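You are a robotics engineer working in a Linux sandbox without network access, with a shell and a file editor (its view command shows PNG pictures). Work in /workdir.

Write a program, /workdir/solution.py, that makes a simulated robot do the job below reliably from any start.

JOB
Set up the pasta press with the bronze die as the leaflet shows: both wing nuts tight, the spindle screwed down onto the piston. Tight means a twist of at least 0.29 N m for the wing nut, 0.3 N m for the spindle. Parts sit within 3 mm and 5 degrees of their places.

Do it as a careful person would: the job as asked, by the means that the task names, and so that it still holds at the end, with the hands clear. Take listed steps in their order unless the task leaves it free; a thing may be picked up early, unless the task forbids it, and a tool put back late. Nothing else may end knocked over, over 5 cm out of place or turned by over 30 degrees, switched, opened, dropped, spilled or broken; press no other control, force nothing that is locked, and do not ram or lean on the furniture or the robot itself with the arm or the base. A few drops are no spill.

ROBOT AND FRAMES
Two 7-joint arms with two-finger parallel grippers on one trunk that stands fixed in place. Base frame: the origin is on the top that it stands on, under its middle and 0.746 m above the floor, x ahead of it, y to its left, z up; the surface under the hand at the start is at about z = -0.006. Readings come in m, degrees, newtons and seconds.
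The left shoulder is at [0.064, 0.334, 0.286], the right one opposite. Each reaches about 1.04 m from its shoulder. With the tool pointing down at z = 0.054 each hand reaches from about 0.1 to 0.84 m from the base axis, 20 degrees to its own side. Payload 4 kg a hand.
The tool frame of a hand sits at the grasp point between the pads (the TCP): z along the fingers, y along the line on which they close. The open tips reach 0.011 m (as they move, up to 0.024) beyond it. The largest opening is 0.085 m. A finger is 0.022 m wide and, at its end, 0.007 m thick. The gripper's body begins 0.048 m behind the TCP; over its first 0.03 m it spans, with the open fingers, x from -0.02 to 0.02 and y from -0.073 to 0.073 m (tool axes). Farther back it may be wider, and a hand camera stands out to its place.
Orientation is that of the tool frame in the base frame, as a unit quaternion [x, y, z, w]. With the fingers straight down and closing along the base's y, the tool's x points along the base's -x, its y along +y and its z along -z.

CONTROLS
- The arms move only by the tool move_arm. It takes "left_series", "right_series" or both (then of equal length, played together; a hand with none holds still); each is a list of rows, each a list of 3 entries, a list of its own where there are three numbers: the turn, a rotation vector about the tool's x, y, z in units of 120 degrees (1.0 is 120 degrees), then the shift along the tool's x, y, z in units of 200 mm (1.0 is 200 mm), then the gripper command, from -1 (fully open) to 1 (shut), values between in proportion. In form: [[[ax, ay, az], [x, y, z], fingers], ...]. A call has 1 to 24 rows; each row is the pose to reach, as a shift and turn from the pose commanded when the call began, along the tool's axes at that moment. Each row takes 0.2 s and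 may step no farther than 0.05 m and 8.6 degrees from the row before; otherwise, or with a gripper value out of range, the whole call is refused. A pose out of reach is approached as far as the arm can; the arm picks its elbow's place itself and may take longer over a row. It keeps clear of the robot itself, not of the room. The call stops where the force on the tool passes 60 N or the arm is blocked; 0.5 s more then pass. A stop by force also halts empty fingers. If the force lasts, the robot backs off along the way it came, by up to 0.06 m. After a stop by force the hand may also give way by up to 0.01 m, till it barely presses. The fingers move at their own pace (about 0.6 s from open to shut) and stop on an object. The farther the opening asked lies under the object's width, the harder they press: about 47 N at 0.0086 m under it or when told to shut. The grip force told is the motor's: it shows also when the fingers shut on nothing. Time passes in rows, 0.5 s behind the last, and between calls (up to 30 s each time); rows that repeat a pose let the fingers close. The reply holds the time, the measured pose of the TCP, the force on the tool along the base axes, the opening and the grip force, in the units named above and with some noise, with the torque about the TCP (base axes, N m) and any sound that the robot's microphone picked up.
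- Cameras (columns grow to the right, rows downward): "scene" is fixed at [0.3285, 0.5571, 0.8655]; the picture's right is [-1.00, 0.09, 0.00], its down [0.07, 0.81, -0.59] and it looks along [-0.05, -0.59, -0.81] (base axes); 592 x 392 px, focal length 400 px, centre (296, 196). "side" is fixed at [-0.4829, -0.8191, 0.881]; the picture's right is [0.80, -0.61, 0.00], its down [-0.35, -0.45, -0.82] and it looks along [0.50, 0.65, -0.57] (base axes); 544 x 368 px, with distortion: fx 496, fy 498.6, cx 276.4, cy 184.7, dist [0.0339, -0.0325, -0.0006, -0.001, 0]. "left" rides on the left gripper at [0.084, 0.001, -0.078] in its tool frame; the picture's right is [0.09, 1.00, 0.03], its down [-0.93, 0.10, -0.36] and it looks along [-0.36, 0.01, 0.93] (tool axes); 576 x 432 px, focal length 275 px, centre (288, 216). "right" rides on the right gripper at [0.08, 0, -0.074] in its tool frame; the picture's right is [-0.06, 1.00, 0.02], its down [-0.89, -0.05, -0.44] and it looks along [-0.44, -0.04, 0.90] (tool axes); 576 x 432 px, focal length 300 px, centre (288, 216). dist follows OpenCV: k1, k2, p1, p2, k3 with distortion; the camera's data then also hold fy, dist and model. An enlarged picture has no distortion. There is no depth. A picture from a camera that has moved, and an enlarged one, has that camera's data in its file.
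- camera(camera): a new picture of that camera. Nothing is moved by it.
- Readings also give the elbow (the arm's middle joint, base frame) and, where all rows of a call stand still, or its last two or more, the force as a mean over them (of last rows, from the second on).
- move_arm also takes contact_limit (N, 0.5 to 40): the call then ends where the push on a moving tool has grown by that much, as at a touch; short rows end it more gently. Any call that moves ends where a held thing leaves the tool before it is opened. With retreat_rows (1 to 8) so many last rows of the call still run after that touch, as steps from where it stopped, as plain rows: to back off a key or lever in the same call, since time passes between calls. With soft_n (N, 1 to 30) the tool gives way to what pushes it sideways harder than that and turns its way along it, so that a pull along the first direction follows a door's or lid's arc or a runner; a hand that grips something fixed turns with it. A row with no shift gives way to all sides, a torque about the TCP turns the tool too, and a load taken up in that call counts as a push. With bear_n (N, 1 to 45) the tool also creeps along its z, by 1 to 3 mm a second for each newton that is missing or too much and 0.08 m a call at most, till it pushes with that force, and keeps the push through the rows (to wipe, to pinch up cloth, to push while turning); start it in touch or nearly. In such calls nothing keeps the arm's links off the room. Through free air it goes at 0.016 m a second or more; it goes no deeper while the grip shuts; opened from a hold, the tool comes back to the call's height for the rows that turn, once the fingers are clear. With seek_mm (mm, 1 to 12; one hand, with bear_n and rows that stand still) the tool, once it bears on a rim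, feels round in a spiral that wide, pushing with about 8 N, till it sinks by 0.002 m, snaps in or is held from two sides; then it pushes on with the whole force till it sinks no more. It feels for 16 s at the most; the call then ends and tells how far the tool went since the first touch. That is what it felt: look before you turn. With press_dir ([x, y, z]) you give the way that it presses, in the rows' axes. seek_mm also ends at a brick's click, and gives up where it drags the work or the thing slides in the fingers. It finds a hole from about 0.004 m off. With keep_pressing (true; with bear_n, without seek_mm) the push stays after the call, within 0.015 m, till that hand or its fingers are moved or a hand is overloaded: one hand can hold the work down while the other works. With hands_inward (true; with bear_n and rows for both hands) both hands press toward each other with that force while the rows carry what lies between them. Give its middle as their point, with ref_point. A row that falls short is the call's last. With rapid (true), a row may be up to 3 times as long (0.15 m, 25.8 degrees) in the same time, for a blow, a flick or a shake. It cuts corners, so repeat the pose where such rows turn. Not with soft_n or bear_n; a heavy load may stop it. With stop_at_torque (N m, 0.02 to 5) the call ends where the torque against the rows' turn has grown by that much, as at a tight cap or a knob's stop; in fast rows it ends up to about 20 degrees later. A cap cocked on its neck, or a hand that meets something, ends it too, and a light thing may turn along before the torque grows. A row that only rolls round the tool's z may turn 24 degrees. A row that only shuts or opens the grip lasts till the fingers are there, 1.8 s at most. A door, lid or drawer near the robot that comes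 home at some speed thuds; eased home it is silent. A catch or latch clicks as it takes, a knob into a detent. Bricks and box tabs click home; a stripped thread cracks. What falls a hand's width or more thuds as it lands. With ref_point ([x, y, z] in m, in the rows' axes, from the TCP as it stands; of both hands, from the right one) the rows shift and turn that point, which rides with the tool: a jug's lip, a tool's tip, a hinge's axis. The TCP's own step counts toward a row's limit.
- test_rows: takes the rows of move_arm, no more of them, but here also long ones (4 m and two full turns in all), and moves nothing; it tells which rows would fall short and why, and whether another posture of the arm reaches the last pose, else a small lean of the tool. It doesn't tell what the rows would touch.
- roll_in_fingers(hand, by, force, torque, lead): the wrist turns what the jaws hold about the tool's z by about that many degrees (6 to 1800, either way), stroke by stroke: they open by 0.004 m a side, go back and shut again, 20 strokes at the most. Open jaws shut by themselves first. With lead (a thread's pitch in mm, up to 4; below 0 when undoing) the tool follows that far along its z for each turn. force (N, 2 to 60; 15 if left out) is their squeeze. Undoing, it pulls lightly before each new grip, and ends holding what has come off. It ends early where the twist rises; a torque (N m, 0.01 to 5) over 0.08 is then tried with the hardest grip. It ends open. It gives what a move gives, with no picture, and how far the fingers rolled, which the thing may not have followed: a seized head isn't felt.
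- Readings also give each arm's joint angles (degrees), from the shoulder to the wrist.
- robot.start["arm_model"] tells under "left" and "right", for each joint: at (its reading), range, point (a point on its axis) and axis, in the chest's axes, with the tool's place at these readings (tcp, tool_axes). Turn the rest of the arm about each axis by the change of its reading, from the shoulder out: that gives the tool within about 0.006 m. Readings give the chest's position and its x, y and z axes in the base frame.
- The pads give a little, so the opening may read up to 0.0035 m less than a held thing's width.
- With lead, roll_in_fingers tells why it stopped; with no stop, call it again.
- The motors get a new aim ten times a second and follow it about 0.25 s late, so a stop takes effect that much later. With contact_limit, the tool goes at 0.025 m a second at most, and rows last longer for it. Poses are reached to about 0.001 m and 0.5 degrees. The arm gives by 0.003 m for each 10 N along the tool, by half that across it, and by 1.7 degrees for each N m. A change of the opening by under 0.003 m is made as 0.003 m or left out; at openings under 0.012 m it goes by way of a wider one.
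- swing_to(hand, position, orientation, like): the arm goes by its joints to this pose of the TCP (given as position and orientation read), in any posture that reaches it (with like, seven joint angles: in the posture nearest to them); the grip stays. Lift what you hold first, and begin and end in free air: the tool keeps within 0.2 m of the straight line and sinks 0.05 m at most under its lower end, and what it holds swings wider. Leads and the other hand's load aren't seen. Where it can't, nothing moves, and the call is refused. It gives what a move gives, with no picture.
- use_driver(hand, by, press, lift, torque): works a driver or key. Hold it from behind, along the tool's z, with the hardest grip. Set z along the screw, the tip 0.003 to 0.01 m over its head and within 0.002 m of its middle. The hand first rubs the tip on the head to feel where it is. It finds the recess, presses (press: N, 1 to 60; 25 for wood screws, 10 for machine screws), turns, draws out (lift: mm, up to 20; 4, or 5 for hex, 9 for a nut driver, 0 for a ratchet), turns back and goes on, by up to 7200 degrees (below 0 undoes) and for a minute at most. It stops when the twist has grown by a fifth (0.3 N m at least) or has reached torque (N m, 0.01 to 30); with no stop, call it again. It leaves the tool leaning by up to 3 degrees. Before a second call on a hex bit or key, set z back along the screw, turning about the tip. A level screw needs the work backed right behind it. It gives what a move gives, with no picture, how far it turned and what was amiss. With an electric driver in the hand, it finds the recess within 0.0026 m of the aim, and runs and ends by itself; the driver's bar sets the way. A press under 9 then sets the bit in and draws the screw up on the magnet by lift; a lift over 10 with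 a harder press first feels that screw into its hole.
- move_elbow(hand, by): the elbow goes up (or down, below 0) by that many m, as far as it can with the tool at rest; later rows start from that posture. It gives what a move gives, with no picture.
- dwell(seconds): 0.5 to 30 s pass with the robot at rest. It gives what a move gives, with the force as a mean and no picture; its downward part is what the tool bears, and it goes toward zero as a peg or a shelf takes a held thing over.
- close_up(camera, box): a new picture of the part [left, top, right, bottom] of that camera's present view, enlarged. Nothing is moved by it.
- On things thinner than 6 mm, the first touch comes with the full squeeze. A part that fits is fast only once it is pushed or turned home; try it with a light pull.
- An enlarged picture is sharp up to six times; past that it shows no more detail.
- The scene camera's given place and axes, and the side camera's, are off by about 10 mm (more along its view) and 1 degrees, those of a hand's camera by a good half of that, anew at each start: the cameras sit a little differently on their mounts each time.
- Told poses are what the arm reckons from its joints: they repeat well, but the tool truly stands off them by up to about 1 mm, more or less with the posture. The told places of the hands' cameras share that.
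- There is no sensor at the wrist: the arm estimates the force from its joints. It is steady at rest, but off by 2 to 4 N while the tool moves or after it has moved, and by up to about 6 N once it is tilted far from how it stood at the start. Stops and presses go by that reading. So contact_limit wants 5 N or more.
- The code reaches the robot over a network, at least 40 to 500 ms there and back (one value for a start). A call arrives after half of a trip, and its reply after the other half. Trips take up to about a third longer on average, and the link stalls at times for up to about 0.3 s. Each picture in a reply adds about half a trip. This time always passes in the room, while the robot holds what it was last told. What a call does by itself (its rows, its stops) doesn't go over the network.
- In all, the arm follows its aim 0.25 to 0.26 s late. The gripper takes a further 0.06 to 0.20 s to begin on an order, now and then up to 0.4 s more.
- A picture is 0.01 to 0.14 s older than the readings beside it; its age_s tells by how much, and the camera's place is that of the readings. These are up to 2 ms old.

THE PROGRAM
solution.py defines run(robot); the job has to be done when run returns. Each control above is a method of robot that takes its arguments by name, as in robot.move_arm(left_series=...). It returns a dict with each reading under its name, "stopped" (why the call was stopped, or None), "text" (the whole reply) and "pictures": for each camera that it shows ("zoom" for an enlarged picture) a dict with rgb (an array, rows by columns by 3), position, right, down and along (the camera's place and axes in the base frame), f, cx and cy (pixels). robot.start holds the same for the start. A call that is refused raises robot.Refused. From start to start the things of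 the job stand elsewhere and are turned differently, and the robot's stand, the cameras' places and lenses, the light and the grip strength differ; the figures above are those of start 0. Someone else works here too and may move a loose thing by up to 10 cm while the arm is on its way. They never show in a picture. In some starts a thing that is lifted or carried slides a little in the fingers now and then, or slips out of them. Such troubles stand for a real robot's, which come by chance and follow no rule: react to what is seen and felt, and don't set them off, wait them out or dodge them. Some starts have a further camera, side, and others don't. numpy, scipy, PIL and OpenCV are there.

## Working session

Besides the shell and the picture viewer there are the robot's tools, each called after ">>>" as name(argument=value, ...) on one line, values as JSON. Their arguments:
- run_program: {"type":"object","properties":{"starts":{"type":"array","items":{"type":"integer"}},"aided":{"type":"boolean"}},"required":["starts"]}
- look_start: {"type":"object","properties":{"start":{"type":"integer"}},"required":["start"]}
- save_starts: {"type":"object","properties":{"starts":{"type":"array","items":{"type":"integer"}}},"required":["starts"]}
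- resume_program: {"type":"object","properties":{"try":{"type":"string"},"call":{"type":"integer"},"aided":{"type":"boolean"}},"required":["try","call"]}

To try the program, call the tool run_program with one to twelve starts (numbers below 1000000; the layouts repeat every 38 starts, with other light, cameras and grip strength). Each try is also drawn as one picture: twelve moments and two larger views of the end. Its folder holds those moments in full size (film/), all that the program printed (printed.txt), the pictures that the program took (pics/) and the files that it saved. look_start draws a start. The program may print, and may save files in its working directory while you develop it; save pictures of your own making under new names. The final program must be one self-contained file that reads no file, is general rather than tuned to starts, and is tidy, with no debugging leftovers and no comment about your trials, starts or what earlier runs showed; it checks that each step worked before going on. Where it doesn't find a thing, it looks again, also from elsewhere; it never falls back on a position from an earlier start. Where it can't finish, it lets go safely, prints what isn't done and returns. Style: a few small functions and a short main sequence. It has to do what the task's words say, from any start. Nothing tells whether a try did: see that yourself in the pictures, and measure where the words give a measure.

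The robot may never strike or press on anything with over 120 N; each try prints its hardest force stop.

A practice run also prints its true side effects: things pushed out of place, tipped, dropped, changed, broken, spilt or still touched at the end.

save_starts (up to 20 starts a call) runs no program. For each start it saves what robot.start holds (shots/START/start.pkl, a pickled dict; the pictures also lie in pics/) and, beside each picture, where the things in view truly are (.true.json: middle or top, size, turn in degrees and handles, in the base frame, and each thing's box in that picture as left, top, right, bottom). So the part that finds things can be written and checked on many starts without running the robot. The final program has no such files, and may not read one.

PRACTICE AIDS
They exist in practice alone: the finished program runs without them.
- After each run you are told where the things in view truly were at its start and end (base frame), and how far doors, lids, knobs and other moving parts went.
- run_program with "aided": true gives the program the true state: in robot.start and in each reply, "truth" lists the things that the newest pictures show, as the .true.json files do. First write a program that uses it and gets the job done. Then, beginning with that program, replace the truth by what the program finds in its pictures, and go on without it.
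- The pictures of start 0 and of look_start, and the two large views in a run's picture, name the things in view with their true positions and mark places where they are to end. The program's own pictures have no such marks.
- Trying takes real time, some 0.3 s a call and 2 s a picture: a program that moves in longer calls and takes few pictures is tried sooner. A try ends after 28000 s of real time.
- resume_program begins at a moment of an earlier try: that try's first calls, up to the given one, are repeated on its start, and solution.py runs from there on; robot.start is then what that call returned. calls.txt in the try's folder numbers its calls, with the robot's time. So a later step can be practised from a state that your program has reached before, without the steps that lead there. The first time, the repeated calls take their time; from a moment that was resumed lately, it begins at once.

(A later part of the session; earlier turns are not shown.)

View /workdir/v/end085.png

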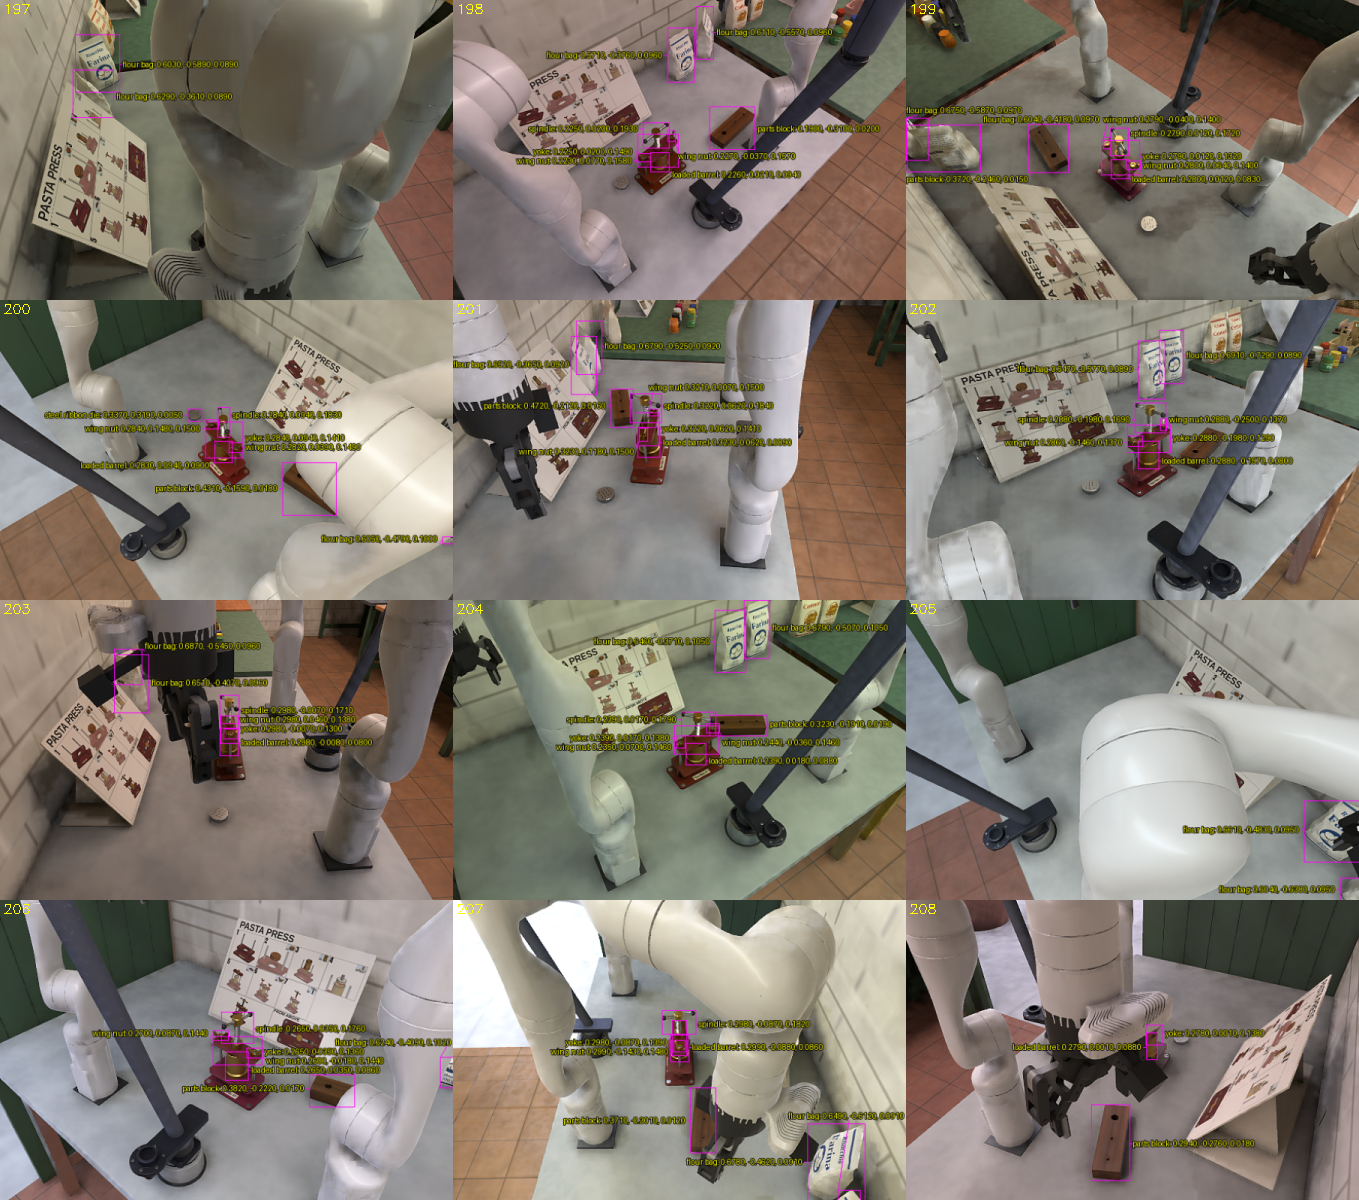

